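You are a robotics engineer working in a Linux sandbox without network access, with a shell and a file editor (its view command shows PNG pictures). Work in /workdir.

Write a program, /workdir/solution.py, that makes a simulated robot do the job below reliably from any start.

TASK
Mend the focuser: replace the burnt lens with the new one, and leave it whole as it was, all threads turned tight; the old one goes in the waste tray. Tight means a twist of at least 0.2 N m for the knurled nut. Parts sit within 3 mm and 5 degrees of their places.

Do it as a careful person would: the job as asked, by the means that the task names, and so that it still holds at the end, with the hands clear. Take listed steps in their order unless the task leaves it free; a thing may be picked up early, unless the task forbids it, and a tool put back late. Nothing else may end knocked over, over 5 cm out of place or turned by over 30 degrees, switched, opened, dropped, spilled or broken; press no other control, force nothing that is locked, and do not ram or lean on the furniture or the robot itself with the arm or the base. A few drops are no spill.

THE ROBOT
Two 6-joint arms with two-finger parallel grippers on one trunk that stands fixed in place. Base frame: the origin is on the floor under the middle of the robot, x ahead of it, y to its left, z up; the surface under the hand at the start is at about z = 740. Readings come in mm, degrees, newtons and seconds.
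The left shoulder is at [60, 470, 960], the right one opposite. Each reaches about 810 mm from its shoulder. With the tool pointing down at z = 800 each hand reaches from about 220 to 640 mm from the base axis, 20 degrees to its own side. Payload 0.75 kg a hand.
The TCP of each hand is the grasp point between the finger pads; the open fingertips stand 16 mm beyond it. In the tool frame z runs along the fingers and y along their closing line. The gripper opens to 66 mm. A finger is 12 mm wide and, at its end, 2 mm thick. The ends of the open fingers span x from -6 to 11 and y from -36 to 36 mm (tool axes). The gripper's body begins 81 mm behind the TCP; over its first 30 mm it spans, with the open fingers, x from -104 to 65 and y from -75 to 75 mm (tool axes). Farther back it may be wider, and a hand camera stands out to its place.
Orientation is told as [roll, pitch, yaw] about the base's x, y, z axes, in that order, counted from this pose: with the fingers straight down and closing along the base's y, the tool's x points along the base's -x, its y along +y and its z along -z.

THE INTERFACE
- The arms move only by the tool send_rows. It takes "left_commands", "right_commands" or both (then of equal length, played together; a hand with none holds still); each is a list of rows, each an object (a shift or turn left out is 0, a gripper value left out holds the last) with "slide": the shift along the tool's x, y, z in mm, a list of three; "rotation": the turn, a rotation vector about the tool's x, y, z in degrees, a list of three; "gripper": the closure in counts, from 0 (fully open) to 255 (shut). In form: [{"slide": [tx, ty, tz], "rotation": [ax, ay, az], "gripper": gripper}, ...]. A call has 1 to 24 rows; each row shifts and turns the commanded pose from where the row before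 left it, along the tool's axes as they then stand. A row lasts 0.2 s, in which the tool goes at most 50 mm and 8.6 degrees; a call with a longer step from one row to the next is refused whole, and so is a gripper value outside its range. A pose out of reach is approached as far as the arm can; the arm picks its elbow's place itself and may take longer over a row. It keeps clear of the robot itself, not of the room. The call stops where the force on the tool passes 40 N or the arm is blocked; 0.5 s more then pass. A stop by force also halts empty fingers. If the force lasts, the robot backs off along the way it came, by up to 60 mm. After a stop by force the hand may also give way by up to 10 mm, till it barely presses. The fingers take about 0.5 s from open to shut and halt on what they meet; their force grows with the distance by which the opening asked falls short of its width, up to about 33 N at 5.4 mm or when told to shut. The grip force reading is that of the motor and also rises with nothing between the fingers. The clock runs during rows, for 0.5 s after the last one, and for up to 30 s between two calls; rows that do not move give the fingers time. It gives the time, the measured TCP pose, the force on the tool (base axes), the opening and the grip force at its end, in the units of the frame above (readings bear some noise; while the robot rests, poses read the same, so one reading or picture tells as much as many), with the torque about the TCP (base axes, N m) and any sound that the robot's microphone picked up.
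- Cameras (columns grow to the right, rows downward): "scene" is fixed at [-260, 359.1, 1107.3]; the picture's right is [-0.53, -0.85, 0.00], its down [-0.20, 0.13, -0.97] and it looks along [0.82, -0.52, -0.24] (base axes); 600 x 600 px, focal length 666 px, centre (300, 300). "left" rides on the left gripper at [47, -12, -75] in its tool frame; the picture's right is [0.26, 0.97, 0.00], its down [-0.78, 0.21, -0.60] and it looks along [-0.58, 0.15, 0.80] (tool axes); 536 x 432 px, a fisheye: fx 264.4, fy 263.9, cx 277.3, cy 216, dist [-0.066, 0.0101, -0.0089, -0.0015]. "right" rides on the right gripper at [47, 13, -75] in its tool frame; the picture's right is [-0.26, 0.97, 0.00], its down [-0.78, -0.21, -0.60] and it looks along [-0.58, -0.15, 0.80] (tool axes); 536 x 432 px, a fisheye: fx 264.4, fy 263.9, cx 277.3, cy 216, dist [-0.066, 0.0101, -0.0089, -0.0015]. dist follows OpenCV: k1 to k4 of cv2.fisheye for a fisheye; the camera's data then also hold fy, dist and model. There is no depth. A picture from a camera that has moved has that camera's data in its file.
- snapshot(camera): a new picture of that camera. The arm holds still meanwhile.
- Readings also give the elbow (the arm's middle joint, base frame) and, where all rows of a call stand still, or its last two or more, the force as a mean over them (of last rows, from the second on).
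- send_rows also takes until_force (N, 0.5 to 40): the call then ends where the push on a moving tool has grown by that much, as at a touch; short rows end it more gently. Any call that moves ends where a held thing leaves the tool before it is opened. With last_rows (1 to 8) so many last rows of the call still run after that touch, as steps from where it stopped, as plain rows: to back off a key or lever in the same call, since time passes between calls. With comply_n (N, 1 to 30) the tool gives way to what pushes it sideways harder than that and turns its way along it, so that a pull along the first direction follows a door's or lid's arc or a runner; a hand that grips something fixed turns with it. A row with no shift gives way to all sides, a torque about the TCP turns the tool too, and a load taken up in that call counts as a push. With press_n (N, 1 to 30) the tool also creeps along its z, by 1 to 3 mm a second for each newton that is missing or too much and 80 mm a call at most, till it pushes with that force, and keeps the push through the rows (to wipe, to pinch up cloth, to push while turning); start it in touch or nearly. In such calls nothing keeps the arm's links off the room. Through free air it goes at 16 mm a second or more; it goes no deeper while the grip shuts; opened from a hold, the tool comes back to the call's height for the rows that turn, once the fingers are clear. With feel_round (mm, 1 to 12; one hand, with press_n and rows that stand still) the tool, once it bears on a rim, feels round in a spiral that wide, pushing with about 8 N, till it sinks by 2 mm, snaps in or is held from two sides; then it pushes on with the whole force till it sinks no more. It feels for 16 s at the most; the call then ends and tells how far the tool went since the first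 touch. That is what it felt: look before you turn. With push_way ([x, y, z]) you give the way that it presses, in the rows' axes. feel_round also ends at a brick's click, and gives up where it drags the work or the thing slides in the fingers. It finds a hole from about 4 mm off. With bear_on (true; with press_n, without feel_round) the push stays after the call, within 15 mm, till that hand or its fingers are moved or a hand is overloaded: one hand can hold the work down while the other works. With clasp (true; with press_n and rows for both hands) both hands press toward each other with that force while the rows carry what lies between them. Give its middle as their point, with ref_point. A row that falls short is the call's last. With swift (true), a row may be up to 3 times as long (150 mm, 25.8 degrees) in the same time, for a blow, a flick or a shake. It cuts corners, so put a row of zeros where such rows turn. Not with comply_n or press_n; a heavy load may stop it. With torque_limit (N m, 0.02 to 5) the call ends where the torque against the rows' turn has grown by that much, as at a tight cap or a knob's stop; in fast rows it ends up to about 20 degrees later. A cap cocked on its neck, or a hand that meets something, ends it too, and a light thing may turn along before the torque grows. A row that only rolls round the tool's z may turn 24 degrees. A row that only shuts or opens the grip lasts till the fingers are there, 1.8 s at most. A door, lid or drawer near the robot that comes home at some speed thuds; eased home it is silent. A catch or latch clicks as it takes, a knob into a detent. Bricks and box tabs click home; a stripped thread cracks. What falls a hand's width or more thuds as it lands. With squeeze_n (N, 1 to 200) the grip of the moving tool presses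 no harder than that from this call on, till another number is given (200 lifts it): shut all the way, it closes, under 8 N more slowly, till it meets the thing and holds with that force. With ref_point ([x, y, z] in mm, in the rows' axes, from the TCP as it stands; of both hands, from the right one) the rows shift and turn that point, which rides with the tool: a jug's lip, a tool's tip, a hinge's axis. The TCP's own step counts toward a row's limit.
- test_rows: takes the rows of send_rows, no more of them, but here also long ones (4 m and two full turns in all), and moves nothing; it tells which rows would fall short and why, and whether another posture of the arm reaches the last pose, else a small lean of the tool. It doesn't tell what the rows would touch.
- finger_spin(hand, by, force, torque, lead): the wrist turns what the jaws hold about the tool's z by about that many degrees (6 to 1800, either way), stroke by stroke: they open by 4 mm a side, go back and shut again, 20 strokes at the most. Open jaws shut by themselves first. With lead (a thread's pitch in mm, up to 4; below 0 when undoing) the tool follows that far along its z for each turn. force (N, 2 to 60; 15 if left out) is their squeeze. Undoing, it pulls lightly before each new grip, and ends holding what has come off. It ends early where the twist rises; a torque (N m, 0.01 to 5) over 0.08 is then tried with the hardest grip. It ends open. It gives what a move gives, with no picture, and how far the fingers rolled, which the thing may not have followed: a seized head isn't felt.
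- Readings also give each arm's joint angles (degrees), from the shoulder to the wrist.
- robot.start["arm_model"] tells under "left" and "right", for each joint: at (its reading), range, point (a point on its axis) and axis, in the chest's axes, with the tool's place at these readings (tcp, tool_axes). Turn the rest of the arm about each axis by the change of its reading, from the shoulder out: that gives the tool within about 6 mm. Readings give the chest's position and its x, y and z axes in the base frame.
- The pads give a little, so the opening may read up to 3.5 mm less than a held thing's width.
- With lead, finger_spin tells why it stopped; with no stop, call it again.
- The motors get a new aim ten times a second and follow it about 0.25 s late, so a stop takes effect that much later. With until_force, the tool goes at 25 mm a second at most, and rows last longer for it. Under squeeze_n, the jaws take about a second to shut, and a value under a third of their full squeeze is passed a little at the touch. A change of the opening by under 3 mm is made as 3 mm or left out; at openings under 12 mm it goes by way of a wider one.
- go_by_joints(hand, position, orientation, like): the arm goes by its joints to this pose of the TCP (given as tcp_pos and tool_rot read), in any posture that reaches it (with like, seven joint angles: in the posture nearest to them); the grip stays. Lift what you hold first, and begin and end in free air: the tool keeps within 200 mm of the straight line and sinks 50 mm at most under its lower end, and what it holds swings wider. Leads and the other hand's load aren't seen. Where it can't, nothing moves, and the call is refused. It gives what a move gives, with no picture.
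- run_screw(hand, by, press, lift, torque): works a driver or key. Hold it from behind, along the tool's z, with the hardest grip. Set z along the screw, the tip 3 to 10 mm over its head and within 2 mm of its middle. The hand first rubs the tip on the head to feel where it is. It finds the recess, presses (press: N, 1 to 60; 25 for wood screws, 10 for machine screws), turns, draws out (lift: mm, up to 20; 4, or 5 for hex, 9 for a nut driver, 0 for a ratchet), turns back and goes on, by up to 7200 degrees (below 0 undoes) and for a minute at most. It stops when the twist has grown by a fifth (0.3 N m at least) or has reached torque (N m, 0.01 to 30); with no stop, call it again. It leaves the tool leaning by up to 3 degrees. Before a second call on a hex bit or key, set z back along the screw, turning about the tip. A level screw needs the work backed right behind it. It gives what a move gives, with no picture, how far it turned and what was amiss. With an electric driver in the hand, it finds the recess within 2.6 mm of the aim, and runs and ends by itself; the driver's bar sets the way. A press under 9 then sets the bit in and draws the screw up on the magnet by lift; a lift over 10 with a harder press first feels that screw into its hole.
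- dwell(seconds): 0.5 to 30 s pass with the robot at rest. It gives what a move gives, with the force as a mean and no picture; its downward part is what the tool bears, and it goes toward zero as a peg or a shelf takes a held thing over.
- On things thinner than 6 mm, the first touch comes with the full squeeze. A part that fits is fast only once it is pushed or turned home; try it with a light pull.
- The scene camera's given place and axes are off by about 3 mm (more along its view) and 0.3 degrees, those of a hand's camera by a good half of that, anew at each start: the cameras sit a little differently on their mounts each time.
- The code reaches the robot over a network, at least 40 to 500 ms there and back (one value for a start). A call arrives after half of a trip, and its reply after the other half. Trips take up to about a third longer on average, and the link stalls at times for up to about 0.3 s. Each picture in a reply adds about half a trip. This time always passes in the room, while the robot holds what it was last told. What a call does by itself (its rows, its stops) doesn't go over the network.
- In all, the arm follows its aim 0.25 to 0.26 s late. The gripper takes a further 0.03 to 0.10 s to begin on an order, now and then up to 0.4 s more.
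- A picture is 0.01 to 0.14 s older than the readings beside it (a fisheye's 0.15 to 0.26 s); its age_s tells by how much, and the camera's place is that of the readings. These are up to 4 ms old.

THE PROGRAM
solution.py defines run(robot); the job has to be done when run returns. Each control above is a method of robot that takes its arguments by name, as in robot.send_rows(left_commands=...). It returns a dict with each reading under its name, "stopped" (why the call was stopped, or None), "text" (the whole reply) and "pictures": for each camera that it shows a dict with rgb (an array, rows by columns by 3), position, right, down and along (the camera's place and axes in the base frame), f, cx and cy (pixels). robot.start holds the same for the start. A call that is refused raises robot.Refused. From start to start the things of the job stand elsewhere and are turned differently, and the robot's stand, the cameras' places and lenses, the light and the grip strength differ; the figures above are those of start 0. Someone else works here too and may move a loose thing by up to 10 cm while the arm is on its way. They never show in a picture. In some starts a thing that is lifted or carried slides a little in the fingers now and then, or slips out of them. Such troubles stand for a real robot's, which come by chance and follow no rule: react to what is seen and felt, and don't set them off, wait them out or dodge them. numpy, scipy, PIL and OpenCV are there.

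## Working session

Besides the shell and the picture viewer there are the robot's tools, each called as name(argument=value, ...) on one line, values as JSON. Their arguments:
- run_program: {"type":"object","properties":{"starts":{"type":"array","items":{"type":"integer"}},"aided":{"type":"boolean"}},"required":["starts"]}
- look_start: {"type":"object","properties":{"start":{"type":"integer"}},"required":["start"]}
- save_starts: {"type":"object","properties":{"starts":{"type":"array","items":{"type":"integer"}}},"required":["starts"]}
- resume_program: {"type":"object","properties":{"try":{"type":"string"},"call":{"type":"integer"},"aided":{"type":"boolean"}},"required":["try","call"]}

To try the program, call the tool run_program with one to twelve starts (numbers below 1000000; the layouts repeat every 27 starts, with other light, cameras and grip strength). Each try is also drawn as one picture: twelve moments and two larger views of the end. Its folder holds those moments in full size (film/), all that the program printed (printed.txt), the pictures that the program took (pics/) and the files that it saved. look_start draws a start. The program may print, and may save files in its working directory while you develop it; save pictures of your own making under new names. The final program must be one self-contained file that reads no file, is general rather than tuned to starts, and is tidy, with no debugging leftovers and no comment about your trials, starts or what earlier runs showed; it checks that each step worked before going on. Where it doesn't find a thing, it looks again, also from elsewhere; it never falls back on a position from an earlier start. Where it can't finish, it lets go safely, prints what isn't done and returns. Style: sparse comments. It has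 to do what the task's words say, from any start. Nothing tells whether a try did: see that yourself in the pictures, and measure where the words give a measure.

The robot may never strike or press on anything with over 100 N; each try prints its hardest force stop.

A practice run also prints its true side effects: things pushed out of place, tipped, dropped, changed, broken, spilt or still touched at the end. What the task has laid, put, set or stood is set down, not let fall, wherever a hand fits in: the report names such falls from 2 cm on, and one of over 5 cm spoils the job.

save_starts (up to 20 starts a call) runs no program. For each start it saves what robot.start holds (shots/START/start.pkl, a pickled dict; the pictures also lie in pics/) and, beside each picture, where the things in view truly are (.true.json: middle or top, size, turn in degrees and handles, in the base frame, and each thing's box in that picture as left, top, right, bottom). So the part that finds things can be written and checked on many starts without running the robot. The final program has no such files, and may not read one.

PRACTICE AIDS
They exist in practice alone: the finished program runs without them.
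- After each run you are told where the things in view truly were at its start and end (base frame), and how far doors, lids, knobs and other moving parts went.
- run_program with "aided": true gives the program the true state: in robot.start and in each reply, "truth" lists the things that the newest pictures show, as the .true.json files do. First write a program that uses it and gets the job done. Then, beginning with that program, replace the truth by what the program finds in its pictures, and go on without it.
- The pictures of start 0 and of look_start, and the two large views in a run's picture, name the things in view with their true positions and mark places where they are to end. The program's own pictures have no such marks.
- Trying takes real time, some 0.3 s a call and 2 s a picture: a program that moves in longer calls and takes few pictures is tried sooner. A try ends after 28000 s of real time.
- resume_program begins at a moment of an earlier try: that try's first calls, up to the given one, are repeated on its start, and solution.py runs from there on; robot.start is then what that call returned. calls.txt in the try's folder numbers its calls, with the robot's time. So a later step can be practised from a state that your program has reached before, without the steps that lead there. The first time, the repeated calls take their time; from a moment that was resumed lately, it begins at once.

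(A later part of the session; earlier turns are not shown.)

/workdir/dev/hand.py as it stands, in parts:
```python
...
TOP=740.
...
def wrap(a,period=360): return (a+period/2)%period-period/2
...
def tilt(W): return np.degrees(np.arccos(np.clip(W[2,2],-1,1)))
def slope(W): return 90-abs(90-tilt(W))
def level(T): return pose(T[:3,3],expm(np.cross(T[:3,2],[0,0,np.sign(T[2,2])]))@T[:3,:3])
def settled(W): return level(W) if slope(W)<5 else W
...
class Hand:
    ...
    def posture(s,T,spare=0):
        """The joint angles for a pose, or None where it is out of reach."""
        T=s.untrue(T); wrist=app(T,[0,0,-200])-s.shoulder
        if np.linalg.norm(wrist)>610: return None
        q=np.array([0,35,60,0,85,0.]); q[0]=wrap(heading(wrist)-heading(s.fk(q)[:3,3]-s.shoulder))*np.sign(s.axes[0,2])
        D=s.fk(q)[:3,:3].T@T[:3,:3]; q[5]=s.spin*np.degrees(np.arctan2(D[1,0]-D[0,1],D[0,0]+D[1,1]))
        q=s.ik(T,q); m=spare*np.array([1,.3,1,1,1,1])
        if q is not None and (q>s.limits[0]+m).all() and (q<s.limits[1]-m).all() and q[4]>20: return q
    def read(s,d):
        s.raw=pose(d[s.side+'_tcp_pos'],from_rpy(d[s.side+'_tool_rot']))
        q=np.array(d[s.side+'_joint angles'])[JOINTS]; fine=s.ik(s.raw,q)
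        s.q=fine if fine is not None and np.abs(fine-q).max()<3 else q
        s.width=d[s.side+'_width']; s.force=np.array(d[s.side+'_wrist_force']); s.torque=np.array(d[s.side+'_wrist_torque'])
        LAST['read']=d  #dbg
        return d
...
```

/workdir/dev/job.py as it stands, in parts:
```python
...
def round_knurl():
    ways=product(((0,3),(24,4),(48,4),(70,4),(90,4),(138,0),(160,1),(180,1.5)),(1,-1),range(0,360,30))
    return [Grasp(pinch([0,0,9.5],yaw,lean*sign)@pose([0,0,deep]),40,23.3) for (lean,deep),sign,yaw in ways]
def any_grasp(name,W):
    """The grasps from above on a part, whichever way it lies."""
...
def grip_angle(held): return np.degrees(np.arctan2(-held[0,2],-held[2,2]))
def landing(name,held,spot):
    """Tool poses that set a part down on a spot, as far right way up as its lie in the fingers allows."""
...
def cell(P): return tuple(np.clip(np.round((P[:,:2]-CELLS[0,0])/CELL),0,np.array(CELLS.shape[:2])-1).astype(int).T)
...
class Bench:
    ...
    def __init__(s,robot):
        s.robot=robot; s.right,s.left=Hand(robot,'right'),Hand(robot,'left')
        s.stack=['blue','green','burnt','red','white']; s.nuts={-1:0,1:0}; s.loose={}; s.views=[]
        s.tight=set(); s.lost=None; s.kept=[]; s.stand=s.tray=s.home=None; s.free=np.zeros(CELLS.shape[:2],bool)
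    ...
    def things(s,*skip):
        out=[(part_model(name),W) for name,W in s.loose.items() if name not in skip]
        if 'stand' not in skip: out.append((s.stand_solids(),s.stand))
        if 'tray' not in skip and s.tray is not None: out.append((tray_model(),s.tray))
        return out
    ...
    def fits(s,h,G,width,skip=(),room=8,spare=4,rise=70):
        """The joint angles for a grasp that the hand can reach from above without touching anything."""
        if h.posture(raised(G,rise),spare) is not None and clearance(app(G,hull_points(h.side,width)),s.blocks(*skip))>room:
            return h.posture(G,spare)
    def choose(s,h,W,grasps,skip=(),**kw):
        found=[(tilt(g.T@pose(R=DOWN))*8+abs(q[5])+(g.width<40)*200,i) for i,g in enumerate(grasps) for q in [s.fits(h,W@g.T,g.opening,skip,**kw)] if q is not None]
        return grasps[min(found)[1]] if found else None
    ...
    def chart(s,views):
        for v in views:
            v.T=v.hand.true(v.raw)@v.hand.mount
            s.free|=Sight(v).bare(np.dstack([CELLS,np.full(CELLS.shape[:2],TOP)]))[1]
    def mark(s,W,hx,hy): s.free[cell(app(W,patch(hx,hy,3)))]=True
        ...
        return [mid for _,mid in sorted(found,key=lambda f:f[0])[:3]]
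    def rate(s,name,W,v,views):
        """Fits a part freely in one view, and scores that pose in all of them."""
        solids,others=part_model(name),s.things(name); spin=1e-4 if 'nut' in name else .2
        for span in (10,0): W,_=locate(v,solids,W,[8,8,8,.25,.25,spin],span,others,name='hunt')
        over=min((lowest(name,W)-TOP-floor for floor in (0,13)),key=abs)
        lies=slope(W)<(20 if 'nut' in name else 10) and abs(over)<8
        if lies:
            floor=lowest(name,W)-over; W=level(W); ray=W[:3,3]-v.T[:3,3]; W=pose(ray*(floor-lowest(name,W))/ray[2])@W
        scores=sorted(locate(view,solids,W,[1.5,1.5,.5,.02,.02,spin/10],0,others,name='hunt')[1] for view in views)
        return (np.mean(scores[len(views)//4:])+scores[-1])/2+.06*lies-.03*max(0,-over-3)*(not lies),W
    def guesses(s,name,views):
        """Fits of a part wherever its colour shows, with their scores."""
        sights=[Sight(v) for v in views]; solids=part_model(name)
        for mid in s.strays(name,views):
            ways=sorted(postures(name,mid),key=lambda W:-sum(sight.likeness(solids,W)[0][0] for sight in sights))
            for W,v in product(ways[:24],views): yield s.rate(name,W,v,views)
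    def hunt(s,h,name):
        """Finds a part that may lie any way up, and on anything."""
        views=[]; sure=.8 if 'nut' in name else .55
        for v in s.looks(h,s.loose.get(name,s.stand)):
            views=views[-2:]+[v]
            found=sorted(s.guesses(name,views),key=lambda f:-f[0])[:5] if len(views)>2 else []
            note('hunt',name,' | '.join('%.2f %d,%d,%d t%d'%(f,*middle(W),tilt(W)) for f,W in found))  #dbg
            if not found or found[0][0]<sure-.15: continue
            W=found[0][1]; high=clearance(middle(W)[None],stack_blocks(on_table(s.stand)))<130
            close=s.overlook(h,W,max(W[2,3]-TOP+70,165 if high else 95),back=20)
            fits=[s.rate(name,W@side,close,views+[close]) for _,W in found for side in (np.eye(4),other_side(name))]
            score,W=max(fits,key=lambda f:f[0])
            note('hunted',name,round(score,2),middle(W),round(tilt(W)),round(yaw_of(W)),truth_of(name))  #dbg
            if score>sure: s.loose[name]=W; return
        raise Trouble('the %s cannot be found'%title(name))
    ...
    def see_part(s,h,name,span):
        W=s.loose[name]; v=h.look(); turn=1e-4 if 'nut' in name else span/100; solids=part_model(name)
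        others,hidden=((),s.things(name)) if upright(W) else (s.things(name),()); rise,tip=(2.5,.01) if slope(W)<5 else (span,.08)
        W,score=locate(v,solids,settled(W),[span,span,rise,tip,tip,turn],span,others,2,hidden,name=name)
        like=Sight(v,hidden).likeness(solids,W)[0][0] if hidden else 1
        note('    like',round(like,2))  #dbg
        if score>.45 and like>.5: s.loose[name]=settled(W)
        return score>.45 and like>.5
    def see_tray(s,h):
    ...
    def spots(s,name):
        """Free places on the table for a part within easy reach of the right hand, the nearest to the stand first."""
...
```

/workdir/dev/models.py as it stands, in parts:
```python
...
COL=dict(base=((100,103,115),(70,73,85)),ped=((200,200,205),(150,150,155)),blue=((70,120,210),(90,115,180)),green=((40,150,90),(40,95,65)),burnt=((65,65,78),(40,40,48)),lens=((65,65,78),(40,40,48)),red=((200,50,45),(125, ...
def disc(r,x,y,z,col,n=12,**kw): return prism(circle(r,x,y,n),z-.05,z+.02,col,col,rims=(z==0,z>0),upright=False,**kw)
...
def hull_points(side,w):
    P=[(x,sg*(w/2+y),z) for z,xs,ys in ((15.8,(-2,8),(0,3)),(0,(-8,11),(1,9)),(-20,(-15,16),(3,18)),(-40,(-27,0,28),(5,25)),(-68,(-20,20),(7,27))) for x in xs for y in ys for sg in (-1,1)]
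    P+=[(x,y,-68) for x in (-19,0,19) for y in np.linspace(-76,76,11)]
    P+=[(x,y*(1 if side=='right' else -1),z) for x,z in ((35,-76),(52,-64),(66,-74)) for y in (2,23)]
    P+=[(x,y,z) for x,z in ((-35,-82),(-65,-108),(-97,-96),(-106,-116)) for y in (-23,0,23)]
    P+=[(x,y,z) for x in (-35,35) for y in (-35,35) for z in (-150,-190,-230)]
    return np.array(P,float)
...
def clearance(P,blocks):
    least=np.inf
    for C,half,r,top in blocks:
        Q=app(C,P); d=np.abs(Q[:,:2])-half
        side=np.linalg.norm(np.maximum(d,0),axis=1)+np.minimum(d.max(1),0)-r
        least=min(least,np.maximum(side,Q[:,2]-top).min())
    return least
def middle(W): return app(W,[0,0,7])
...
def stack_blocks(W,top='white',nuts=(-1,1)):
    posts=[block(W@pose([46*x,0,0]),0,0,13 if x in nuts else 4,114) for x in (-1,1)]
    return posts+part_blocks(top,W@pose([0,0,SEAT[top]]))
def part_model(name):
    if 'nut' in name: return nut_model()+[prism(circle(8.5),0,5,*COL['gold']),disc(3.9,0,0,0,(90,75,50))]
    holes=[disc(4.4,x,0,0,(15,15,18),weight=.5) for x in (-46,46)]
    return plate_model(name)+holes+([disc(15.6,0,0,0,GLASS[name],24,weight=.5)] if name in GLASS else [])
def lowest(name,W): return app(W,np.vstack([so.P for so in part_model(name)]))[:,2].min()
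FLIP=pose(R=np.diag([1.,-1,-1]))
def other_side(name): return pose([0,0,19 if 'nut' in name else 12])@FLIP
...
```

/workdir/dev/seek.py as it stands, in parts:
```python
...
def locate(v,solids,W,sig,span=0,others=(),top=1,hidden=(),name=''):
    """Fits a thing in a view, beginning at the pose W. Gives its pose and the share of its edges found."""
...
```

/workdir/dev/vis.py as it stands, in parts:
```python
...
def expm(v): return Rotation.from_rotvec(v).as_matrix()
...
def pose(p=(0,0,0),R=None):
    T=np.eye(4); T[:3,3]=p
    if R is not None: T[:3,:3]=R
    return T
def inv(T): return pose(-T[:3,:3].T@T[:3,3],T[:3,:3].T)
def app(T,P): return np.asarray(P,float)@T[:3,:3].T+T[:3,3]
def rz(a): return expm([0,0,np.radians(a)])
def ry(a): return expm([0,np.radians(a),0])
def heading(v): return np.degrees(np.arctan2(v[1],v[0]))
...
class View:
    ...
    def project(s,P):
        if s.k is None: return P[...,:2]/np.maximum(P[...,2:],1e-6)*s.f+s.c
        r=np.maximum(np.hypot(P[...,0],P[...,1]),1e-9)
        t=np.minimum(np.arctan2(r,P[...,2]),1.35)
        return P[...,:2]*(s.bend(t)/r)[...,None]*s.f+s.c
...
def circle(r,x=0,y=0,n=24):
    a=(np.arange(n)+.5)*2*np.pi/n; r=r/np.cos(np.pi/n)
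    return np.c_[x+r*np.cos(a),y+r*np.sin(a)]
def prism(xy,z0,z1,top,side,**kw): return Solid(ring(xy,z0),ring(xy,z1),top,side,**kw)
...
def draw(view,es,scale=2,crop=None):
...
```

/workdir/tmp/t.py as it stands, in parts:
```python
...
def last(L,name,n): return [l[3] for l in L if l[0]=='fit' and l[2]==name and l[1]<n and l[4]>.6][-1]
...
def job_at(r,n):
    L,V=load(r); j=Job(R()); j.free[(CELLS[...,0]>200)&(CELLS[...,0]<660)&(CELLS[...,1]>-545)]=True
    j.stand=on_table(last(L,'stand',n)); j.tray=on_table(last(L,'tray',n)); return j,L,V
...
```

```bash
cd /workdir; for s in 23 4 20 22 10 12 6 14 13; do echo "== $s"; grep -E "^[0-9/]+ (CASE|hunt|hunted|TROUBLE|picked|missed|landed|put|spot)" runs/051_start$s/notes.txt | awk '/CASE/{f=1} f' | cut -c1-175 | head -${N:-22}; done
```

```text
== 23
23/11 CASE (0, 75, 135)
35/13 picked lens [ 1.47 -0.41  1.69] 47.3
50/16 hunt lens 
52/17 hunt lens 
54/18 hunt lens 0.78 459,-231,806 t169 | 0.76 459,-230,806 t173 | 0.49 449,-223,807 t15 | 0.47 453,-241,806 t14 | 0.44 451,-243,806 t128
56/19 hunted lens 0.63 [ 459.25 -231.73  806.55] 34 106 [([389.0, -254.0, 756.0], -81.0, 18)]
56/19 TROUBLE the new lens cannot be gripped where it lies
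61/20 hunt lens 
63/21 hunt lens 
65/22 hunt lens 0.79 388,-251,759 t21 | 0.77 388,-251,760 t21 | 0.67 389,-250,760 t157 | 0.65 389,-251,749 t179 | 0.64 389,-247,774 t19
67/23 hunted lens 0.56 [ 395.92 -250.53  749.03] 180 99 [([389.0, -254.0, 756.0], -81.0, 18)]
67/23 TROUBLE the new lens cannot be gripped where it lies
72/24 hunt lens 
74/25 hunt lens 
76/26 hunt lens 0.50 389,-250,755 t27 | 0.49 386,-249,768 t26 | 0.48 387,-248,769 t152 | 0.47 388,-248,759 t156 | 0.47 388,-250,761 t154
78/27 hunted lens 0.5 [ 386.13 -249.87  769.34] 149 102 [([389.0, -254.0, 756.0], -81.0, 18)]
80/28 hunt lens 0.59 390,-249,763 t159 | 0.49 389,-245,760 t0 | 0.45 388,-251,747 t0 | 0.44 393,-250,760 t0 | 0.41 394,-248,747 t0
82/29 hunted lens 0.71 [ 389.04 -250.89  754.25] 19 99 [([389.0, -254.0, 756.0], -81.0, 18)]
84/30 spot lens [ 345. -270.] 95 seen 0.82 taken 0.0
98/32 picked lens [-1.08 -0.67 -0.61] 47.3
111/34 put lens [-0.23  0.3   2.58] [-8.1 -5.3 16.9]
115/34 CASE (0, 0, 135)
== 4
25/11 CASE (0, 30, 150)
38/13 picked lens [ 0.21  0.18 -0.35] 47.3
52/16 hunt lens 
54/17 hunt lens 
56/18 hunt lens 0.82 365,-88,747 t0 | 0.82 365,-87,747 t0 | 0.82 365,-88,747 t0 | 0.82 365,-88,747 t0 | 0.82 365,-88,747 t0
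58/19 hunted lens 0.93 [364.96 -87.89 747.05] 0 50 [([367.0, -92.0, 748.0], -130.0, 0)]
59/19 CASE (0, 55, 150, 30)
69/21 picked lens [0.23 1.74 1.19] 47.3
83/24 hunt lens 
85/25 hunt lens 
87/26 hunt lens 0.77 365,-123,749 t179 | 0.77 366,-124,749 t179 | 0.77 366,-124,749 t179 | 0.77 365,-123,749 t179 | 0.77 366,-124,749 t179
89/27 hunted lens 0.83 [ 365.21 -123.76  749.02] 180 64 []
91/28 spot lens [ 330. -150.] 80 seen 0.64 taken 0.0
102/30 picked lens [-0.04 -1.24 -2.27] 49.0
113/31 landed [-0.32 -0.3   2.6 ] [-5.5 -7.9  4.5] 153 [([334.0, -154.0, 750.0], -104.0, 173)]
119/32 hunt lens 
121/33 hunt lens 
123/34 hunt lens 1.03 329,-149,749 t179 | 1.03 329,-149,749 t179 | 1.03 329,-149,749 t179 | 1.03 329,-149,749 t179 | 1.03 329,-149,749 t179
125/35 hunted lens 1.02 [ 329.86 -149.16  749.02] 180 76 []
127/36 spot lens [345. -90.] 83 seen 0.65 taken 0.01
138/38 picked lens [-1.93 -2.06 -0.68] 47.5
150/39 landed [-0.81 -0.17  3.08] [-3.1 -2.8  5.5] 139 [([350.0, -50.0, 797.0], 90.0, 67)]
== 20
25/11 CASE (20, -40, 150, 90)
38/13 picked lens [-0.08 -0.79  0.27] 47.2
54/16 hunt lens 
56/17 hunt lens 
58/18 hunt lens 0.86 451,-139,755 t11 | 0.86 451,-139,754 t11 | 0.86 452,-139,753 t11 | 0.85 450,-139,755 t12 | 0.85 452,-138,752 t10
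60/19 hunted lens 0.88 [ 450.22 -137.36  756.62] 12 103 [([449.0, -132.0, 757.0], 103.0, 12)]
62/20 spot lens [ 345. -315.] -31 seen 1.0 taken 0.0
78/22 missed lens [-0.72  0.38 -0.06] 14.8
86/24 hunt lens 
88/25 hunt lens 
90/26 hunt lens 0.94 473,-119,749 t179 | 0.94 473,-119,749 t179 | 0.94 473,-119,749 t179 | 0.94 473,-119,749 t179 | 0.94 473,-119,749 t179
92/27 hunted lens 0.98 [ 473.38 -117.77  749.02] 180 112 []
92/27 TROUBLE there is no room to turn the new lens over
97/28 hunt lens 
99/29 hunt lens 
101/30 hunt lens 0.93 473,-119,749 t179 | 0.93 473,-119,749 t179 | 0.93 475,-119,749 t179 | 0.93 475,-118,749 t10 | 0.93 472,-120,749 t179
103/31 hunted lens 0.98 [ 473.35 -117.64  749.02] 180 112 []
103/31 TROUBLE there is no room to turn the new lens over
108/32 hunt lens 
110/33 hunt lens 
112/34 hunt lens 0.95 473,-119,749 t179 | 0.95 473,-119,749 t179 | 0.95 473,-118,749 t179 | 0.95 473,-118,749 t179 | 0.95 472,-119,749 t179
114/35 hunted lens 0.99 [ 473.5  -117.63  749.02] 180 112 []
== 22
157/29 CASE (0, 25, 150)
171/31 picked nut 1 [-0.12 -0.33 -0.07] 23.1
185/34 hunt nut 1 
187/35 hunt nut 1 
189/36 hunt nut 1 1.05 398,-121,760 t0 | 1.04 398,-120,760 t0 | 1.04 399,-122,760 t0 | 1.04 397,-120,760 t0 | 1.04 397,-118,760 t0
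191/37 hunted nut 1 1.05 [ 400.74 -119.83  760.05] 0 92 [([399.0, -117.0, 763.0], 36.0, 167), ([438.0, -162.0, 847.0], -89.0, 0)]
191/37 TROUBLE the knurled nut cannot be gripped where it lies
196/38 hunt nut 1 
198/39 hunt nut 1 
200/40 hunt nut 1 1.04 399,-121,760 t0 | 1.04 397,-120,760 t0 | 1.04 398,-119,760 t0 | 1.03 399,-122,760 t0 | 1.03 400,-121,760 t0
202/41 hunted nut 1 1.04 [ 401.07 -119.37  760.05] 0 137 [([399.0, -117.0, 763.0], 36.0, 167), ([438.0, -162.0, 847.0], -89.0, 0)]
202/41 TROUBLE the knurled nut cannot be gripped where it lies
207/42 hunt nut 1 
209/43 hunt nut 1 
211/44 hunt nut 1 1.04 400,-122,760 t0 | 1.04 400,-123,760 t0 | 1.04 399,-120,760 t0 | 1.03 399,-118,760 t0 | 1.03 398,-117,760 t0
213/45 hunted nut 1 1.03 [ 400.43 -118.85  760.05] 0 -51 [([399.0, -117.0, 763.0], 36.0, 167), ([438.0, -162.0, 847.0], -89.0, 0)]
213/45 TROUBLE the knurled nut cannot be gripped where it lies
== 10
116/22 CASE (42,)
130/24 picked nut 1 [-0.36  0.66  0.2 ] 23.6
146/27 hunt nut 1 
148/28 hunt nut 1 
150/29 hunt nut 1 0.77 377,-192,762 t79 | 0.72 373,-193,777 t76 | 0.66 385,-187,755 t57 | 0.65 376,-198,777 t76 | 0.62 380,-191,756 t51
152/30 hunted nut 1 0.49 [ 380.69 -184.62  752.56] 59 -133 [([368.0, -189.0, 752.0], 124.0, 90), ([445.0, -289.0, 847.0], -153.0, 0)]
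154/31 hunt nut 1 0.70 377,-193,764 t77 | 0.62 379,-193,762 t81 | 0.61 384,-187,756 t57 | 0.59 386,-187,755 t56 | 0.53 379,-191,756 t54
156/32 hunted nut 1 0.52 [ 372.84 -190.31  762.14] 77 40 [([368.0, -189.0, 752.0], 124.0, 90), ([445.0, -289.0, 847.0], -153.0, 0)]
158/33 hunt nut 1 0.52 379,-193,762 t81 | 0.50 386,-187,756 t56 | 0.41 386,-190,760 t40 | 0.39 378,-181,757 t45 | 0.39 379,-182,761 t44
160/34 hunt nut 1 0.52 374,-193,753 t82 | 0.52 378,-194,752 t47 | 0.49 383,-190,751 t57 | 0.47 377,-195,754 t80 | 0.47 380,-182,754 t88
162/35 hunt nut 1 0.66 380,-187,756 t82 | 0.53 374,-193,753 t82 | 0.53 383,-190,751 t57 | 0.50 378,-194,752 t46 | 0.46 377,-195,754 t80
164/36 hunted nut 1 0.62 [ 373.93 -189.55  758.51] 80 37 [([368.0, -189.0, 752.0], 124.0, 90), ([445.0, -289.0, 847.0], -153.0, 0)]
166/37 hunt nut 1 0.68 380,-187,756 t82 | 0.56 375,-192,752 t83 | 0.56 383,-190,750 t57 | 0.54 378,-193,751 t47 | 0.51 378,-179,754 t89
168/38 hunted nut 1 0.6 [ 373.2  -189.74  758.59] 78 36 [([368.0, -189.0, 752.0], 124.0, 90), ([445.0, -289.0, 847.0], -153.0, 0)]
168/38 TROUBLE the knurled nut cannot be found
174/39 hunt nut 1 
176/40 hunt nut 1 
178/41 hunt nut 1 0.73 376,-189,762 t80 | 0.71 377,-193,763 t77 | 0.63 385,-187,755 t58 | 0.63 380,-190,756 t53 | 0.61 383,-186,755 t58
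180/42 hunted nut 1 0.58 [ 381.19 -184.44  750.58] 58 -134 [([368.0, -189.0, 752.0], 124.0, 90), ([445.0, -289.0, 847.0], -153.0, 0)]
182/43 hunt nut 1 0.67 380,-190,754 t53 | 0.66 377,-193,762 t77 | 0.61 385,-187,755 t59 | 0.60 380,-191,756 t50 | 0.57 384,-187,755 t60
184/44 hunted nut 1 0.51 [ 373.06 -189.75  760.34] 79 41 [([368.0, -189.0, 752.0], 124.0, 90), ([445.0, -289.0, 847.0], -153.0, 0)]
187/45 hunt nut 1 0.59 380,-190,755 t53 | 0.50 386,-187,754 t58 | 0.49 380,-191,756 t50 | 0.46 386,-189,757 t57 | 0.45 378,-182,757 t47
== 12
114/22 CASE (46, 2, 140)
124/24 picked nut 1 [-0.5  -0.53  0.12] 23.6
138/27 hunt nut 1 
140/28 hunt nut 1 
142/29 hunt nut 1 0.67 328,-174,765 t92 | 0.67 327,-173,766 t92 | 0.66 328,-173,765 t93 | 0.62 331,-173,764 t91 | 0.61 331,-170,760 t179
144/30 hunted nut 1 0.64 [ 327.45 -172.56  764.26] 88 62 [([326.0, -168.0, 767.0], -6.0, 125), ([418.0, -183.0, 847.0], -27.0, 0)]
146/31 hunt nut 1 0.58 328,-174,765 t91 | 0.56 328,-171,765 t45 | 0.55 331,-169,762 t54 | 0.54 332,-169,760 t0 | 0.53 331,-170,760 t179
148/32 hunt nut 1 
150/33 hunt nut 1 
152/34 hunt nut 1 0.59 330,-162,747 t0 | 0.56 333,-168,752 t89 | 0.54 332,-171,753 t83 | 0.53 330,-167,751 t92 | 0.52 332,-169,752 t89
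154/35 hunt nut 1 0.59 330,-162,747 t0 | 0.56 333,-168,752 t89 | 0.54 332,-171,753 t83 | 0.53 330,-167,751 t92 | 0.52 332,-169,752 t89
154/35 TROUBLE the knurled nut cannot be found
159/36 hunt nut 1 
161/37 hunt nut 1 
163/38 hunt nut 1 0.68 326,-173,765 t92 | 0.65 327,-173,767 t89 | 0.64 332,-173,765 t93 | 0.58 333,-173,765 t97 | 0.55 328,-171,763 t51
165/39 hunted nut 1 0.58 [ 327.4  -170.45  765.66] 51 0 [([326.0, -168.0, 767.0], -6.0, 125), ([418.0, -183.0, 847.0], -27.0, 0)]
167/40 hunt nut 1 0.54 332,-173,765 t93 | 0.52 328,-171,763 t51 | 0.52 333,-174,764 t97 | 0.50 328,-169,764 t42 | 0.50 331,-171,760 t179
169/41 hunt nut 1 
171/42 hunt nut 1 
173/43 hunt nut 1 0.60 333,-168,752 t91 | 0.58 330,-162,747 t0 | 0.57 328,-167,751 t88 | 0.56 331,-164,751 t92 | 0.55 334,-176,747 t179
175/44 hunt nut 1 0.60 333,-168,752 t91 | 0.58 330,-162,747 t0 | 0.57 328,-167,751 t88 | 0.56 331,-164,751 t92 | 0.55 334,-176,747 t179
175/44 TROUBLE the knurled nut cannot be found
== 6
288/44 CASE (70,)
302/46 picked white [-1.26 -2.39 -1.22] 47.6
320/49 hunt white 
322/50 hunt white 
324/51 hunt white 0.45 455,-200,838 t161 | 0.43 519,-350,774 t124 | 0.39 665,-284,764 t163 | 0.37 679,-271,760 t0 | 0.36 664,-282,764 t160
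326/52 hunted white 0.39 [ 680.38 -270.7   760.05] 0 85 [([314.0, -258.0, 754.0], 116.0, 138)]
328/53 hunt white 0.77 310,-262,755 t138 | 0.44 309,-246,764 t179 | 0.38 306,-245,759 t152 | 0.36 305,-244,764 t179 | 0.36 306,-249,764 t179
330/54 hunted white 0.98 [ 310.25 -265.93  759.63] 138 114 [([314.0, -258.0, 754.0], 116.0, 138)]
332/55 spot white [ 375. -300.] -32 seen 0.81 taken 0.05
334/56 spot white [ 420. -360.] 107 seen 1.0 taken 0.0
345/58 picked white [-2.59 -3.3  -5.7 ] 48.4
355/59 landed [-0.62  0.57 -0.63] [-2.1  2.4 16.5] 153 [([420.0, -354.0, 756.0], 112.0, 174)]
361/60 hunt white 
363/61 hunt white 
365/62 hunt white 1.01 422,-352,764 t179 | 1.01 422,-352,764 t179 | 1.01 422,-352,764 t179 | 1.01 422,-352,764 t179 | 1.01 422,-352,764 t179
367/63 hunted white 1.04 [ 422.01 -354.03  764.  ] 180 110 [([422.0, -353.0, 756.0], 112.0, 180)]
369/64 spot white [ 420. -360.] 107 seen 0.27 taken 0.01
384/66 picked white [-1.98  0.79  0.08] 47.6
394/67 landed [-5.19  1.16 -7.52] [ 1.7 -2.1  9.7] 139 [([405.0, -317.0, 801.0], 108.0, 71)]
407/68 hunt white 
409/69 hunt white 
411/70 hunt white 0.99 422,-363,747 t0 | 0.99 421,-365,747 t0 | 0.99 421,-365,747 t0 | 0.99 422,-364,747 t0 | 0.99 421,-365,747 t0
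== 14
322/48 CASE (0, 0, 125)
332/50 picked red [-0.63 -0.34  0.42] 47.4
347/53 hunt red 
349/54 hunt red 
351/55 hunt red 0.96 438,-120,816 t5 | 0.96 438,-120,817 t3 | 0.96 438,-120,816 t5 | 0.95 438,-120,817 t4 | 0.95 438,-120,816 t4
353/56 hunted red 0.96 [ 436.02 -119.78  818.2 ] 4 81 [([433.0, -118.0, 820.0], -99.0, 0)]
355/57 spot red [ 420. -285.] -3 seen 1.0 taken 0.0
375/60 put red [-1.97 -1.08 -3.13] [-3.7 -1.1  5.2]
378/60 CASE (0, 30, 150)
388/62 picked red [-3.82 -1.23 -0.93] 47.4
402/65 hunt red 
404/66 hunt red 
406/67 hunt red 0.57 362,-92,762 t168 | 0.56 362,-92,762 t168 | 0.55 361,-87,758 t163 | 0.55 359,-91,760 t0 | 0.54 361,-92,760 t0
408/68 hunted red 0.6 [361.65 -87.97 752.71] 166 94 [([356.0, -86.0, 752.0], -87.0, 165)]
410/69 spot red [ 420. -285.] -3 seen 1.0 taken 0.0
426/71 picked red [ 1.15 -0.15 -1.89] 48.3
436/72 landed [-0.49 -0.47 -1.06] [-5.7 -3.5 10.9] 164 [([421.0, -281.0, 750.0], 173.0, 173)]
442/73 hunt red 
444/74 hunt red 
446/75 hunt red 1.01 417,-285,749 t179 | 1.01 417,-285,749 t179 | 1.01 417,-285,749 t179 | 1.01 417,-285,749 t179 | 1.01 417,-285,749 t179
448/76 hunted red 1.03 [ 419.51 -281.96  749.02] 180 173 [([421.0, -279.0, 748.0], 173.0, 180)]
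450/77 spot red [ 420. -285.] -33 seen 0.33 taken 0.0
== 13
342/48 CASE (70,)
354/50 picked red [-0.14 -0.67 -1.67] 47.3
372/53 hunt red 
374/54 hunt red 
376/55 hunt red 0.98 371,-374,748 t10 | 0.97 370,-374,751 t10 | 0.95 371,-374,750 t166 | 0.95 370,-374,751 t13 | 0.95 371,-374,750 t166
379/56 hunted red 0.93 [ 369.96 -374.14  749.02] 180 83 [([370.0, -376.0, 748.0], -97.0, 180)]
382/57 spot red [ 360. -315.] 87 seen 0.66 taken 0.0
394/59 picked red [-0.64 -0.55 -0.74] 47.6
405/60 landed [0.08 0.33 2.7 ] [-5.8 -3.2  9. ] 137 [([356.0, -357.0, 797.0], 86.0, 65)]
418/61 hunt red 
420/62 hunt red 
422/63 hunt red 1.01 362,-316,749 t179 | 1.01 363,-315,749 t179 | 1.01 363,-315,749 t179 | 1.01 363,-316,749 t179 | 1.01 362,-315,749 t179
424/64 hunted red 1.03 [ 364.75 -314.54  747.05] 0 85 [([364.0, -317.0, 748.0], 85.0, 0)]
425/64 CASE (0, 10, 150, 60)
439/66 picked red [3.11 1.72 0.69] 47.3
445/67 CASE (0, -70, 150)
463/71 picked red [-0.81 -0.65 -0.06] 47.3
477/74 hunt red 
479/75 hunt red 
481/76 hunt red 0.76 583,-250,749 t179 | 0.75 582,-249,749 t179 | 0.75 582,-249,749 t179 | 0.75 583,-251,749 t179 | 0.75 583,-251,749 t179
483/77 hunted red 0.75 [ 582.82 -249.67  749.02] 180 85 [([583.0, -252.0, 748.0], 85.0, 0)]
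483/77 TROUBLE there is no room to turn the cover glass over
```

```bash
cd /workdir; tail -12 runs/051_start26/notes.txt | cut -c1-170; echo; tail -8 runs/051_start4/notes.txt | cut -c1-170; cat runs/051_start4/printed.txt; echo; grep -vE "see hunt" runs/051_start13/notes.txt | awk '/CASE \(0, 10/{f=1} f' | head -30 | cut -c1-170
```

```text
252/40     lower 17.7 [1.08 1.27 0.2 ] [ 0.22 -0.2   0.14] [-0.9  0.4  1.7]
253/40     lower 14.5 [ 0.48  0.67 -0.5 ] [0.01 0.14 0.15] [-0.2 -0.3  2.1]
254/40     lower 11.5 [0.58 1.07 0.  ] [0.06 0.06 0.05] [-1.  -1.7  6.5]
255/40     lower 8.5 [ 0.38  1.07 -2.9 ] [-0.11 -0.05 -0.05] [-5.  -3.2 15.3]
255/40 put nut -1 [0.38 1.07 0.61] [-5.  -3.2 15.3]
261/41 spot white [ 270. -300.] 99 seen 1.0 taken 0.0
265/42     see stand 0.89 [ 345.89 -163.05  740.29] 163.7 tilt [0.05 0.05] moved [ 0.15 -0.49  0.05]
267/43     see stand 0.85 [ 345.8  -163.25  739.97] 163.9 tilt [0.01 0.06] moved [-0.09 -0.2  -0.31]
275/43   lift [ 0.1 -0.1  5.3] [ 1.8  1.3 -6.1]
276/43   lift [-1.  -0.3 28.6] [ 1.9  1.1 -5.1]
277/43   lift [-0.2 -1.8 42.2] [-0.5  0.7 -5.5]
279/43    ! ['stopped in row 1 (right hand): the held thing left the tool; the commanded pose is now the measured one']

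227/53     like 0.86
229/54     see lens 0.52 [ 333.38 -156.62  737.91] 78.5 tilt [-0.12  1.15] moved [-1.3   1.84 -1.28]
229/54     like 0.81
231/54     lower 5.1 [-0.94 -0.58  0.7 ] [ 0.23 -0.17 -0.1 ] [-2.7 -3.1  4.2]
232/54     lower 1.4 [-2.34 -2.38 -1.8 ] [-0.13  0.57  0.01] [-1.4 -2.1  2.5]
233/54     lower 0 [-1.94 -2.48 -2.45] [-0.33  0.61 -0.09] [0.4 0.9 2.4]
234/54 picked lens [-1.54 -2.58 -2.55] 47.4
236/55     see held 0.61 [ 335.87 -156.66  767.31] 78.6 tilt [-1.09  1.81] moved [ 1.5  -0.45  0.3 ]
over 0,30,0 fell 367,-92,748 y-130 t0 -> now 367,-92,748 y-130 t0 thinks [365 -88 747] 0 46 s
over 0,55,30 fell  -> now 331,-116,748 y72 t0 thinks [ 329 -111  747] 0 220 s
wall 01:23 581

425/64 CASE (0, 10, 150, 60)
429/65     see red 0.96 [ 363.5 -313.1  740.1] 85.4 tilt [ 0.   -0.26] moved [-1.25  1.45  0.05]
429/65     like 0.9
431/66     see red 0.88 [ 363.38 -312.87  740.38] 85.6 tilt [ 0.06 -0.47] moved [-0.13  0.23  0.28]
431/66     like 0.88
437/66     lower 3.9 [1.71 0.72 1.  ] [ 0.19 -0.1   0.12] [-1.7 -1.7  1.9]
438/66     lower 0 [3.51 1.92 0.69] [ 0.56 -0.53  0.11] [-3.  -2.2  2.9]
439/66 picked red [3.11 1.72 0.69] 47.3
441/67     see held 0.9 [ 359.03 -313.65  767.01] 85.9 tilt [ 1.1  -0.79] moved [-3.03  0.34 -0.14]
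442/67    ! ['stopped in row 5 (right hand): the held thing left the tool; the commanded pose is now the measured one']
445/67 CASE (0, -70, 150)
448/68     see red 0.22 [ 352.47 -330.96  739.69] 84.2 tilt [0. 0.] moved [ -7.   -17.03  -0.31]
448/68     like 0.25
451/69     see red 0.99 [ 356.89 -316.72  739.27] 72.1 tilt [-0.12 -0.04] moved [ 1.89 -1.72 -0.73]
451/69     see red 0.99 [ 356.93 -316.75  738.87] 72.2 tilt [-0.24 -0.08] moved [ 0.04 -0.02 -0.4 ]
451/69 seek red 1.87 (array([ 356.93, -316.75,  738.87]), 72, 0)
455/70     see red 0.93 [ 356.31 -315.17  739.94] 73.1 tilt [-0.07 -0.25] moved [-0.63  1.57  1.07]
455/70     like 0.91
457/71     see red 0.9 [ 356.13 -314.62  740.33] 73.2 tilt [-0.05 -0.44] moved [-0.18  0.55  0.39]
457/71     like 0.88
460/71     lower 5.3 [ 0.69 -0.25  0.3 ] [ 0.05 -0.09  0.19] [-0.3 -0.9  2.8]
461/71     lower 2.0 [0.69 1.25 0.4 ] [ 0.46 -0.11  0.27] [-0.9 -0.9  2.3]
462/71     lower 0 [-0.81 -0.75 -0.36] [-0.14  0.39 -0.2 ] [ 0.2 -0.1  2.2]
463/71 picked red [-0.81 -0.65 -0.06] 47.3
465/72     see held 0.84 [ 358.   -314.31  769.85] 73.4 tilt [ 0.14 -0.95] moved [ 0.66 -0.04  0.01]
468/72    ! ['heard: thud']
477/74 hunt red 
479/75 hunt red 
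481/76 hunt red 0.76 583,-250,749 t179 | 0.75 582,-249,749 t179 | 0.75 582,-249,749 t179 | 0.75 583,-251,749 t179 | 0.75 583,-251,749 t179
483/77 hunted red 0.75 [ 582.82 -249.67  749.02] 180 85 [([583.0, -252.0, 748.0], 85.0, 0)]
```

```bash
cd /workdir/tmp; cat > t2.py <<'E'
exec(open('t.py').read().split("j,L,V=job_at('050_start23'")[0])
j,L,V=job_at('051_start10',27); j.loose={'lens':last(L,'lens',27),'nut 1':pose([370,-190,740])}; del j.nuts[1]
vs=[V[n] for n in (26,27,28,29,31)]
ims=[]
for yaw in (34,214):
  W=pose([370,-187,752.3],rz(yaw)@ry(90))@pose([0,0,-7])
  for v in vs:
    LOG.clear(); W2,sc=locate(v,part_model('nut'),W,[5,5,5,.1,.1,1e-4],10,j.things('nut 1')); print('  ',v.n,round(sc,2),middle(W2),round(tilt(W2)),round(heading(W2[:3,2])))
    uv=v.project(app(inv(v.T),W[:3,3][None]))[0].astype(int); ims.append(cv2.resize(draw(v,[LOG[-1][5]],6,[max(0,uv[0]-30),max(0,uv[1]-30),max(0,uv[0]-30)+60,max(0,uv[1]-30)+60]),(330,330)))
cv2.imwrite('a.png',np.vstack([np.hstack(ims[:5]),np.hstack(ims[5:])]))
E
python3 t2.py; sed -n 50,93p ../dev/vis.py
```

```text
   26 0.73 [ 377.02 -189.65  752.91] 87 33
   27 0.43 [ 378.92 -191.14  753.74] 89 32
   28 0.58 [ 381.15 -190.29  752.91] 89 33
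   29 0.55 [ 374.78 -188.59  753.6 ] 87 32
   31 0.54 [ 374.61 -188.93  753.41] 86 33
   26 0.53 [ 375.51 -186.85  752.73] 92 -145
   27 0.31 [ 377.07 -187.15  753.61] 91 -145
   28 0.36 [ 379.08 -186.92  753.53] 91 -145
   29 0.61 [ 377.21 -186.87  754.22] 90 -144
   31 0.61 [ 376.98 -187.29  754.54] 90 -145
class Solid:
    """Convex solid between two rings of points; its ends and its side have a colour each."""
    def __init__(s,lo,hi,top,side,step=3.0,weight=1.0,rims=(1,1),upright=True):
        s.top,s.side=np.array(top,float),np.array(side,float); s.weight=weight
        n=len(lo); nx=np.roll(np.arange(n),-1); mid=(lo.mean(0)+hi.mean(0))/2
        N=unit(np.cross(lo[nx]-lo+hi[nx]-hi,hi-lo+hi[nx]-lo[nx]))
        N*=np.sign(((lo-mid)*N).sum(1))[:,None]
        N=np.vstack([N,[0,0,-1],[0,0,1]])
        s.N=N; s.D=(np.vstack([lo,hi])@N.T).max(0)
        s.mid=mid; s.rad=np.linalg.norm(np.vstack([lo,hi])-mid,axis=1).max()
        E=[]
        for i in range(n):
            if rims[0]: E.append((lo[i],lo[nx[i]],i,n,True))
            if rims[1]: E.append((hi[i],hi[nx[i]],i,n+1,True))
            if upright: E.append((lo[i],hi[i],i,i-1 if i else n-1,False))
        P,T,F,S,L=[],[],[],[],[]
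        for a,b,fa,fb,rim in E:
            l=np.linalg.norm(b-a); k=max(1,int(round(l/step)))
            for u in (np.arange(k)+.5)/k:
                P.append(a+(b-a)*u);T.append((b-a)/max(l,1e-9));F.append((fa,fb));S.append(rim);L.append(l/k)
        s.P,s.Tn,s.F,s.rim,s.len=np.array(P).reshape(-1,3),np.array(T).reshape(-1,3),np.array(F,int).reshape(-1,2),np.array(S,bool),np.array(L)
    def edges(s,eye):
        front=(s.N@eye-s.D>0)[s.F]
        return np.flatnonzero((front[:,0]!=front[:,1])|(front[:,0]&front[:,1]&s.rim))
    def hit(s,eye,d):
        t=np.full(len(d),np.inf); face=np.zeros(len(d),int)
        m=s.mid-eye; along=d@m
        i=np.flatnonzero((m@m-along**2<s.rad**2)&(along>-s.rad))
        if len(i):
            den=d[i]@s.N.T; den[np.abs(den)<1e-9]=1e-9
            q=(s.D-s.N@eye)/den
            qin=np.where(den<0,q,-np.inf); f=qin.argmax(1); tin=qin.max(1)
            ok=(tin<np.where(den>0,q,np.inf).min(1))&(tin>0)
            t[i[ok]]=tin[ok]; face[i[ok]]=f[ok]
        return t,face

def ring(xy,z): return np.c_[xy,np.full(len(xy),float(z))]
def circle(r,x=0,y=0,n=24):
    a=(np.arange(n)+.5)*2*np.pi/n; r=r/np.cos(np.pi/n)
    return np.c_[x+r*np.cos(a),y+r*np.sin(a)]
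def prism(xy,z0,z1,top,side,**kw): return Solid(ring(xy,z0),ring(xy,z1),top,side,**kw)
def box(hx,hy): return np.array([[hx,hy],[-hx,hy],[-hx,-hy],[hx,-hy]],float)
def outline(r,fx,fy):
    c=np.array([46.,0]); v=np.array([fx,fy])-c
```

View /workdir/tmp/a.png

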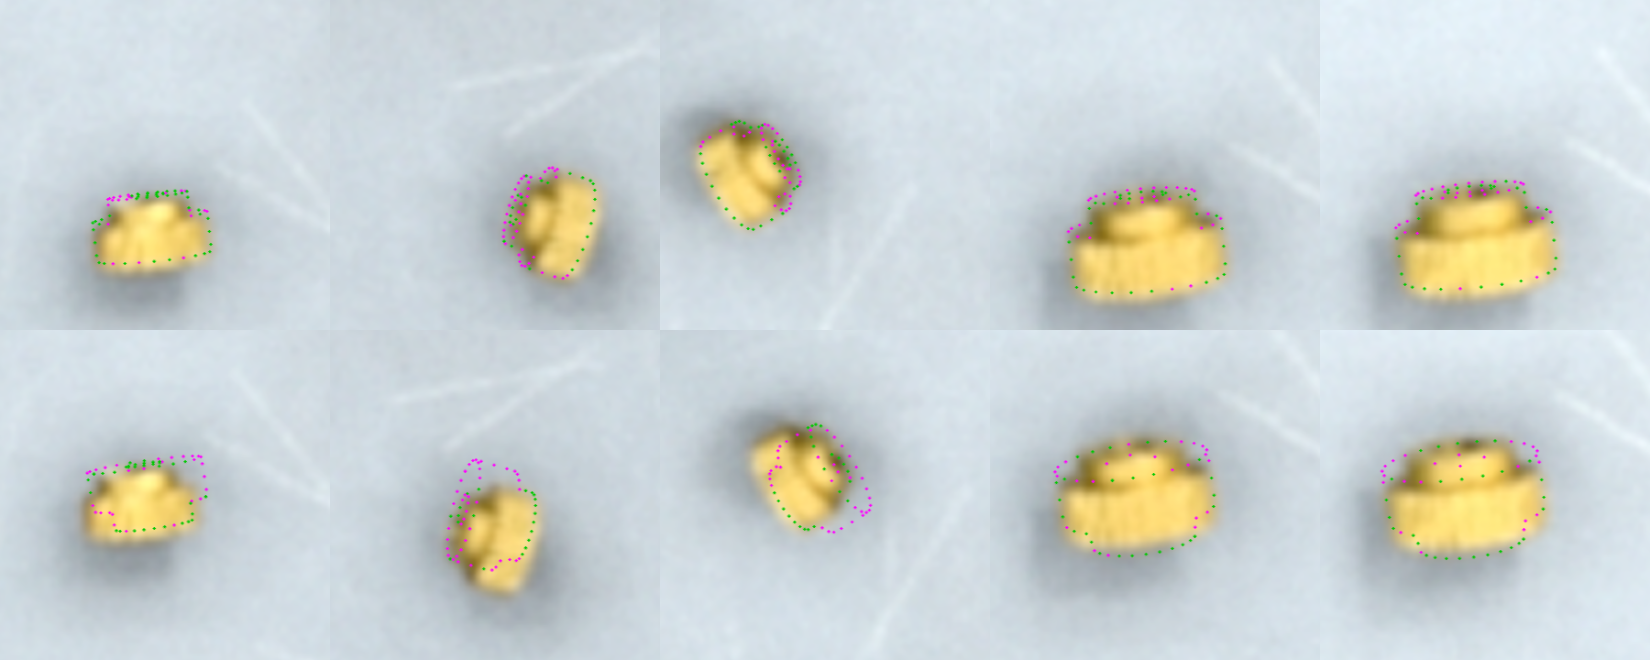

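```bash
cd /workdir/tmp; cat > t2.py <<'E'
exec(open('t.py').read().split("j,L,V=job_at('050_start23'")[0])
j,L,V=job_at('051_start10',27); j.loose={'lens':last(L,'lens',27),'nut 1':pose([370,-190,740])}; del j.nuts[1]
vs=[V[n] for n in (26,27,28,29,31)]
for r,z0,z1,col in product((7,7.5,8),(0,1),(5,6),(COL['gold'],((150,120,60),(190,160,85)))):
  S=[prism(circle(12.3),z1,14,*COL['gold']),disc(3.9,0,0,14,(90,75,50)),prism(circle(r),z0,z1,*col),disc(3.9,0,0,z0,(90,75,50))]
  out=[]
  for yaw in (34,214):
    W=pose([376,-189,752.3],rz(yaw)@ry(90))@pose([0,0,-7])
    out.append(np.array([locate(v,S,W,[5,5,5,.1,.1,1e-4],10,j.things('nut 1'))[1] for v in vs]))
  print(r,z0,z1,col[0][0],out[0],round(out[0].mean(),2),round(out[1].mean(),2))
E
python3 t2.py
```

```text
7 0 5 235 [0.67 0.5  0.54 0.58 0.56] 0.57 0.46
7 0 5 150 [0.69 0.49 0.55 0.61 0.57] 0.58 0.46
7 0 6 235 [0.59 0.5  0.6  0.63 0.52] 0.57 0.42
7 0 6 150 [0.59 0.51 0.59 0.65 0.61] 0.59 0.42
7 1 5 235 [0.67 0.45 0.45 0.53 0.5 ] 0.52 0.47
7 1 5 150 [0.63 0.51 0.58 0.6  0.56] 0.57 0.47
7 1 6 235 [0.64 0.49 0.49 0.61 0.55] 0.56 0.46
7 1 6 150 [0.62 0.6  0.59 0.59 0.58] 0.59 0.46
7.5 0 5 235 [0.7  0.45 0.62 0.57 0.52] 0.57 0.51
7.5 0 5 150 [0.72 0.56 0.62 0.68 0.59] 0.63 0.51
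7.5 0 6 235 [0.66 0.47 0.67 0.6  0.52] 0.58 0.43
7.5 0 6 150 [0.68 0.57 0.64 0.65 0.62] 0.63 0.43
7.5 1 5 235 [0.65 0.45 0.5  0.56 0.51] 0.53 0.47
7.5 1 5 150 [0.65 0.52 0.63 0.58 0.59] 0.59 0.47
7.5 1 6 235 [0.65 0.52 0.6  0.61 0.53] 0.58 0.43
7.5 1 6 150 [0.66 0.59 0.66 0.63 0.6 ] 0.63 0.43
8 0 5 235 [0.74 0.46 0.63 0.57 0.53] 0.58 0.49
8 0 5 150 [0.76 0.58 0.65 0.62 0.62] 0.64 0.49
8 0 6 235 [0.65 0.53 0.65 0.49 0.49] 0.56 0.43
8 0 6 150 [0.64 0.6  0.73 0.65 0.61] 0.64 0.43
8 1 5 235 [0.66 0.53 0.53 0.6  0.54] 0.57 0.46
8 1 5 150 [0.63 0.55 0.63 0.57 0.56] 0.59 0.46
8 1 6 235 [0.71 0.55 0.57 0.66 0.51] 0.6 0.43
8 1 6 150 [0.63 0.63 0.64 0.63 0.63] 0.63 0.43
```

```bash
cd /workdir; python3 - <<'E'
p='dev/models.py'; s=open(p).read()
s=s.replace("[prism(circle(8.5),0,5,*COL['gold']),disc(3.9,0,0,0,(90,75,50))]","[prism(circle(7.8),0,5,(150,120,60),COL['gold'][1]),disc(3.9,0,0,0,(90,75,50))]")
open(p,'w').write(s)
p='dev/hand.py'; s=open(p).read()
s=s.replace("def level(T): return pose(T[:3,3],expm(np.cross(T[:3,2],[0,0,np.sign(T[2,2])]))@T[:3,:3])","def level(T,step=180): return pose(T[:3,3],expm(rz(heading(T[:3,2]))[:,1]*-np.radians(wrap(tilt(T),step)))@T[:3,:3])")
open(p,'w').write(s)
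p='dev/job.py'; s=open(p).read()
a=s.index('    def rate('); b=s.index('    def guesses(')
s=s[:a]+'''    def rate(s,name,W,v,views):
        """Fits a part freely in one view, and scores that pose by all of them and by how it would rest."""
        solids,others=part_model(name),s.things(name); step,play,spin=(90,20,1e-4) if 'nut' in name else (180,8,.2)
        for span in (10,0): W,_=locate(v,solids,W,[8,8,8,.25,.25,spin],span,others,name='hunt')
        over=min((lowest(name,W)-TOP-floor for floor in (0,13)),key=abs); lies=abs(wrap(tilt(W),step))<play and abs(over)<8
        if lies:
            floor=lowest(name,W)-over; W=level(W,step); ray=W[:3,3]-v.T[:3,3]; W=pose(ray*(floor-lowest(name,W))/ray[2])@W
            W,_=locate(v,solids,W,[3,3,1,.01,.01,spin/4],0,others,name='hunt')
        scores=sorted(locate(view,solids,W,[1.5,1.5,1,.02,.02,spin/10],0,others,name='hunt')[1] for view in views)
        apart=clearance(middle(W)[None],stack_blocks(s.stand,s.stack[-1],())[2:])
        unlikely=apart<-2 or not lies and (over<-8 or over>8 and apart>35)
        return (np.mean(scores[len(views)//4:])+scores[-1])/2+.06*lies-.4*unlikely,W
'''+s[b:]
s=s.replace("views=[]; sure=.8 if 'nut' in name else .55","views=[]")
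s=s.replace("found[0][0]<sure-.15","found[0][0]<.4").replace("if score>sure: s.loose[name]=W; return","if score>.55: s.loose[name]=W; return")
s=s.replace("fits=[s.rate(name,W@side,close,views+[close]) for _,W in found for side in (np.eye(4),other_side(name))]",
 "ways=product((W@side for _,W in found for side in (np.eye(4),other_side(name))),views+[close])\n            fits=[s.rate(name,W,v,views+[close]) for W,v in ways]")
s=s.replace("ways=product(((0,3),(24,4),(48,4),(70,4),(90,4),(138,0),(160,1),(180,1.5)),(1,-1),range(0,360,30))","ways=product(((0,3),(24,4),(41,4),(48,4),(70,4),(90,4),(138,0),(160,1),(180,1.5)),(1,-1),range(0,360,15))")
s=s.replace("if score>.45 and like>.5: s.loose[name]=settled(W)\n        return score>.45 and like>.5","seen=like>.5 and score>(.45 if hidden else .38)\n        if seen: s.loose[name]=settled(W)\n        return seen")
open(p,'w').write(s)
E
cd tmp; cat > t2.py <<'E'
exec(open('t.py').read().split("j,L,V=job_at('050_start23'")[0])
def state(r,n,ncal=11):
    j,L,V=job_at(r,n); j.free[:]=False
    for v in V.values(): v.hand=j.right
    m=[l[4] for l in L if l[0]=='look' and l[4]['n']==n][0]; h=j.right; h.dp,h.dR,h.mount=m['dp'],m['dR'],m['mount']
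    for l in L:
        if l[0]=='look' and l[1]=='right' and l[4]['n']<ncal: V[l[4]['n']].raw=l[4]['raw']
    j.chart([V[l[4]['n']] for l in L if l[0]=='look' and l[1]=='right' and l[4]['n']<ncal]); j.mark(j.stand,110,85); j.mark(j.tray,105,70); j.mark(last(L,'lens',ncal+1),75,40)
    return j,L,V
if __name__=='__main__':
  j,L,V=state('051_start20',27); h=j.right; name='lens'
  j.loose={'lens':pose([473,-118,756],rz(112))@FLIP}; here=j.loose['lens']
  g=j.choose(h,here,any_grasp(name,here),(name,),room=2,spare=0); print(grip_angle(inv(g.T)),g.width)
  from collections import Counter; C=Counter(); t=time.time()
  for spot in j.spots(name):
    for W in (spot,spot@pose(R=rz(180))):
        poses=landing(name,inv(g.T),W); hull=np.vstack([app(G,hull_points(h.side,66)) for G in poses])
        C[tuple(h.posture(G,3) is not None for G in poses[::7]),tuple(j.fits(h,G,60,(name,),7,3,45) is not None for G in poses[::7]),j.free[cell(hull[hull[:,2]<TOP+130])].mean()>.97]+=1
  print(C,time.time()-t)
  cv2.imwrite('a.png',cv2.resize(j.free[::-1,::-1].astype(np.uint8)*255,None,fx=3,fy=3,interpolation=0))
E
python3 t2.py
```

```text
-141.68568197452348 47.5
Counter({((True, True), (False, True), np.True_): 1404, ((False, False), (False, False), np.True_): 590, ((False, True), (False, True), np.True_): 423, ((True, True), (False, True), np.False_): 155, ((True, True), (False, False), np.True_): 141, ((True, False), (False, False), np.True_): 127, ((False, False), (False, False), np.False_): 71, ((False, True), (False, True), np.False_): 22, ((True, True), (False, False), np.False_): 8, ((True, False), (False, False), np.False_): 1}) 126.49673700332642
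```

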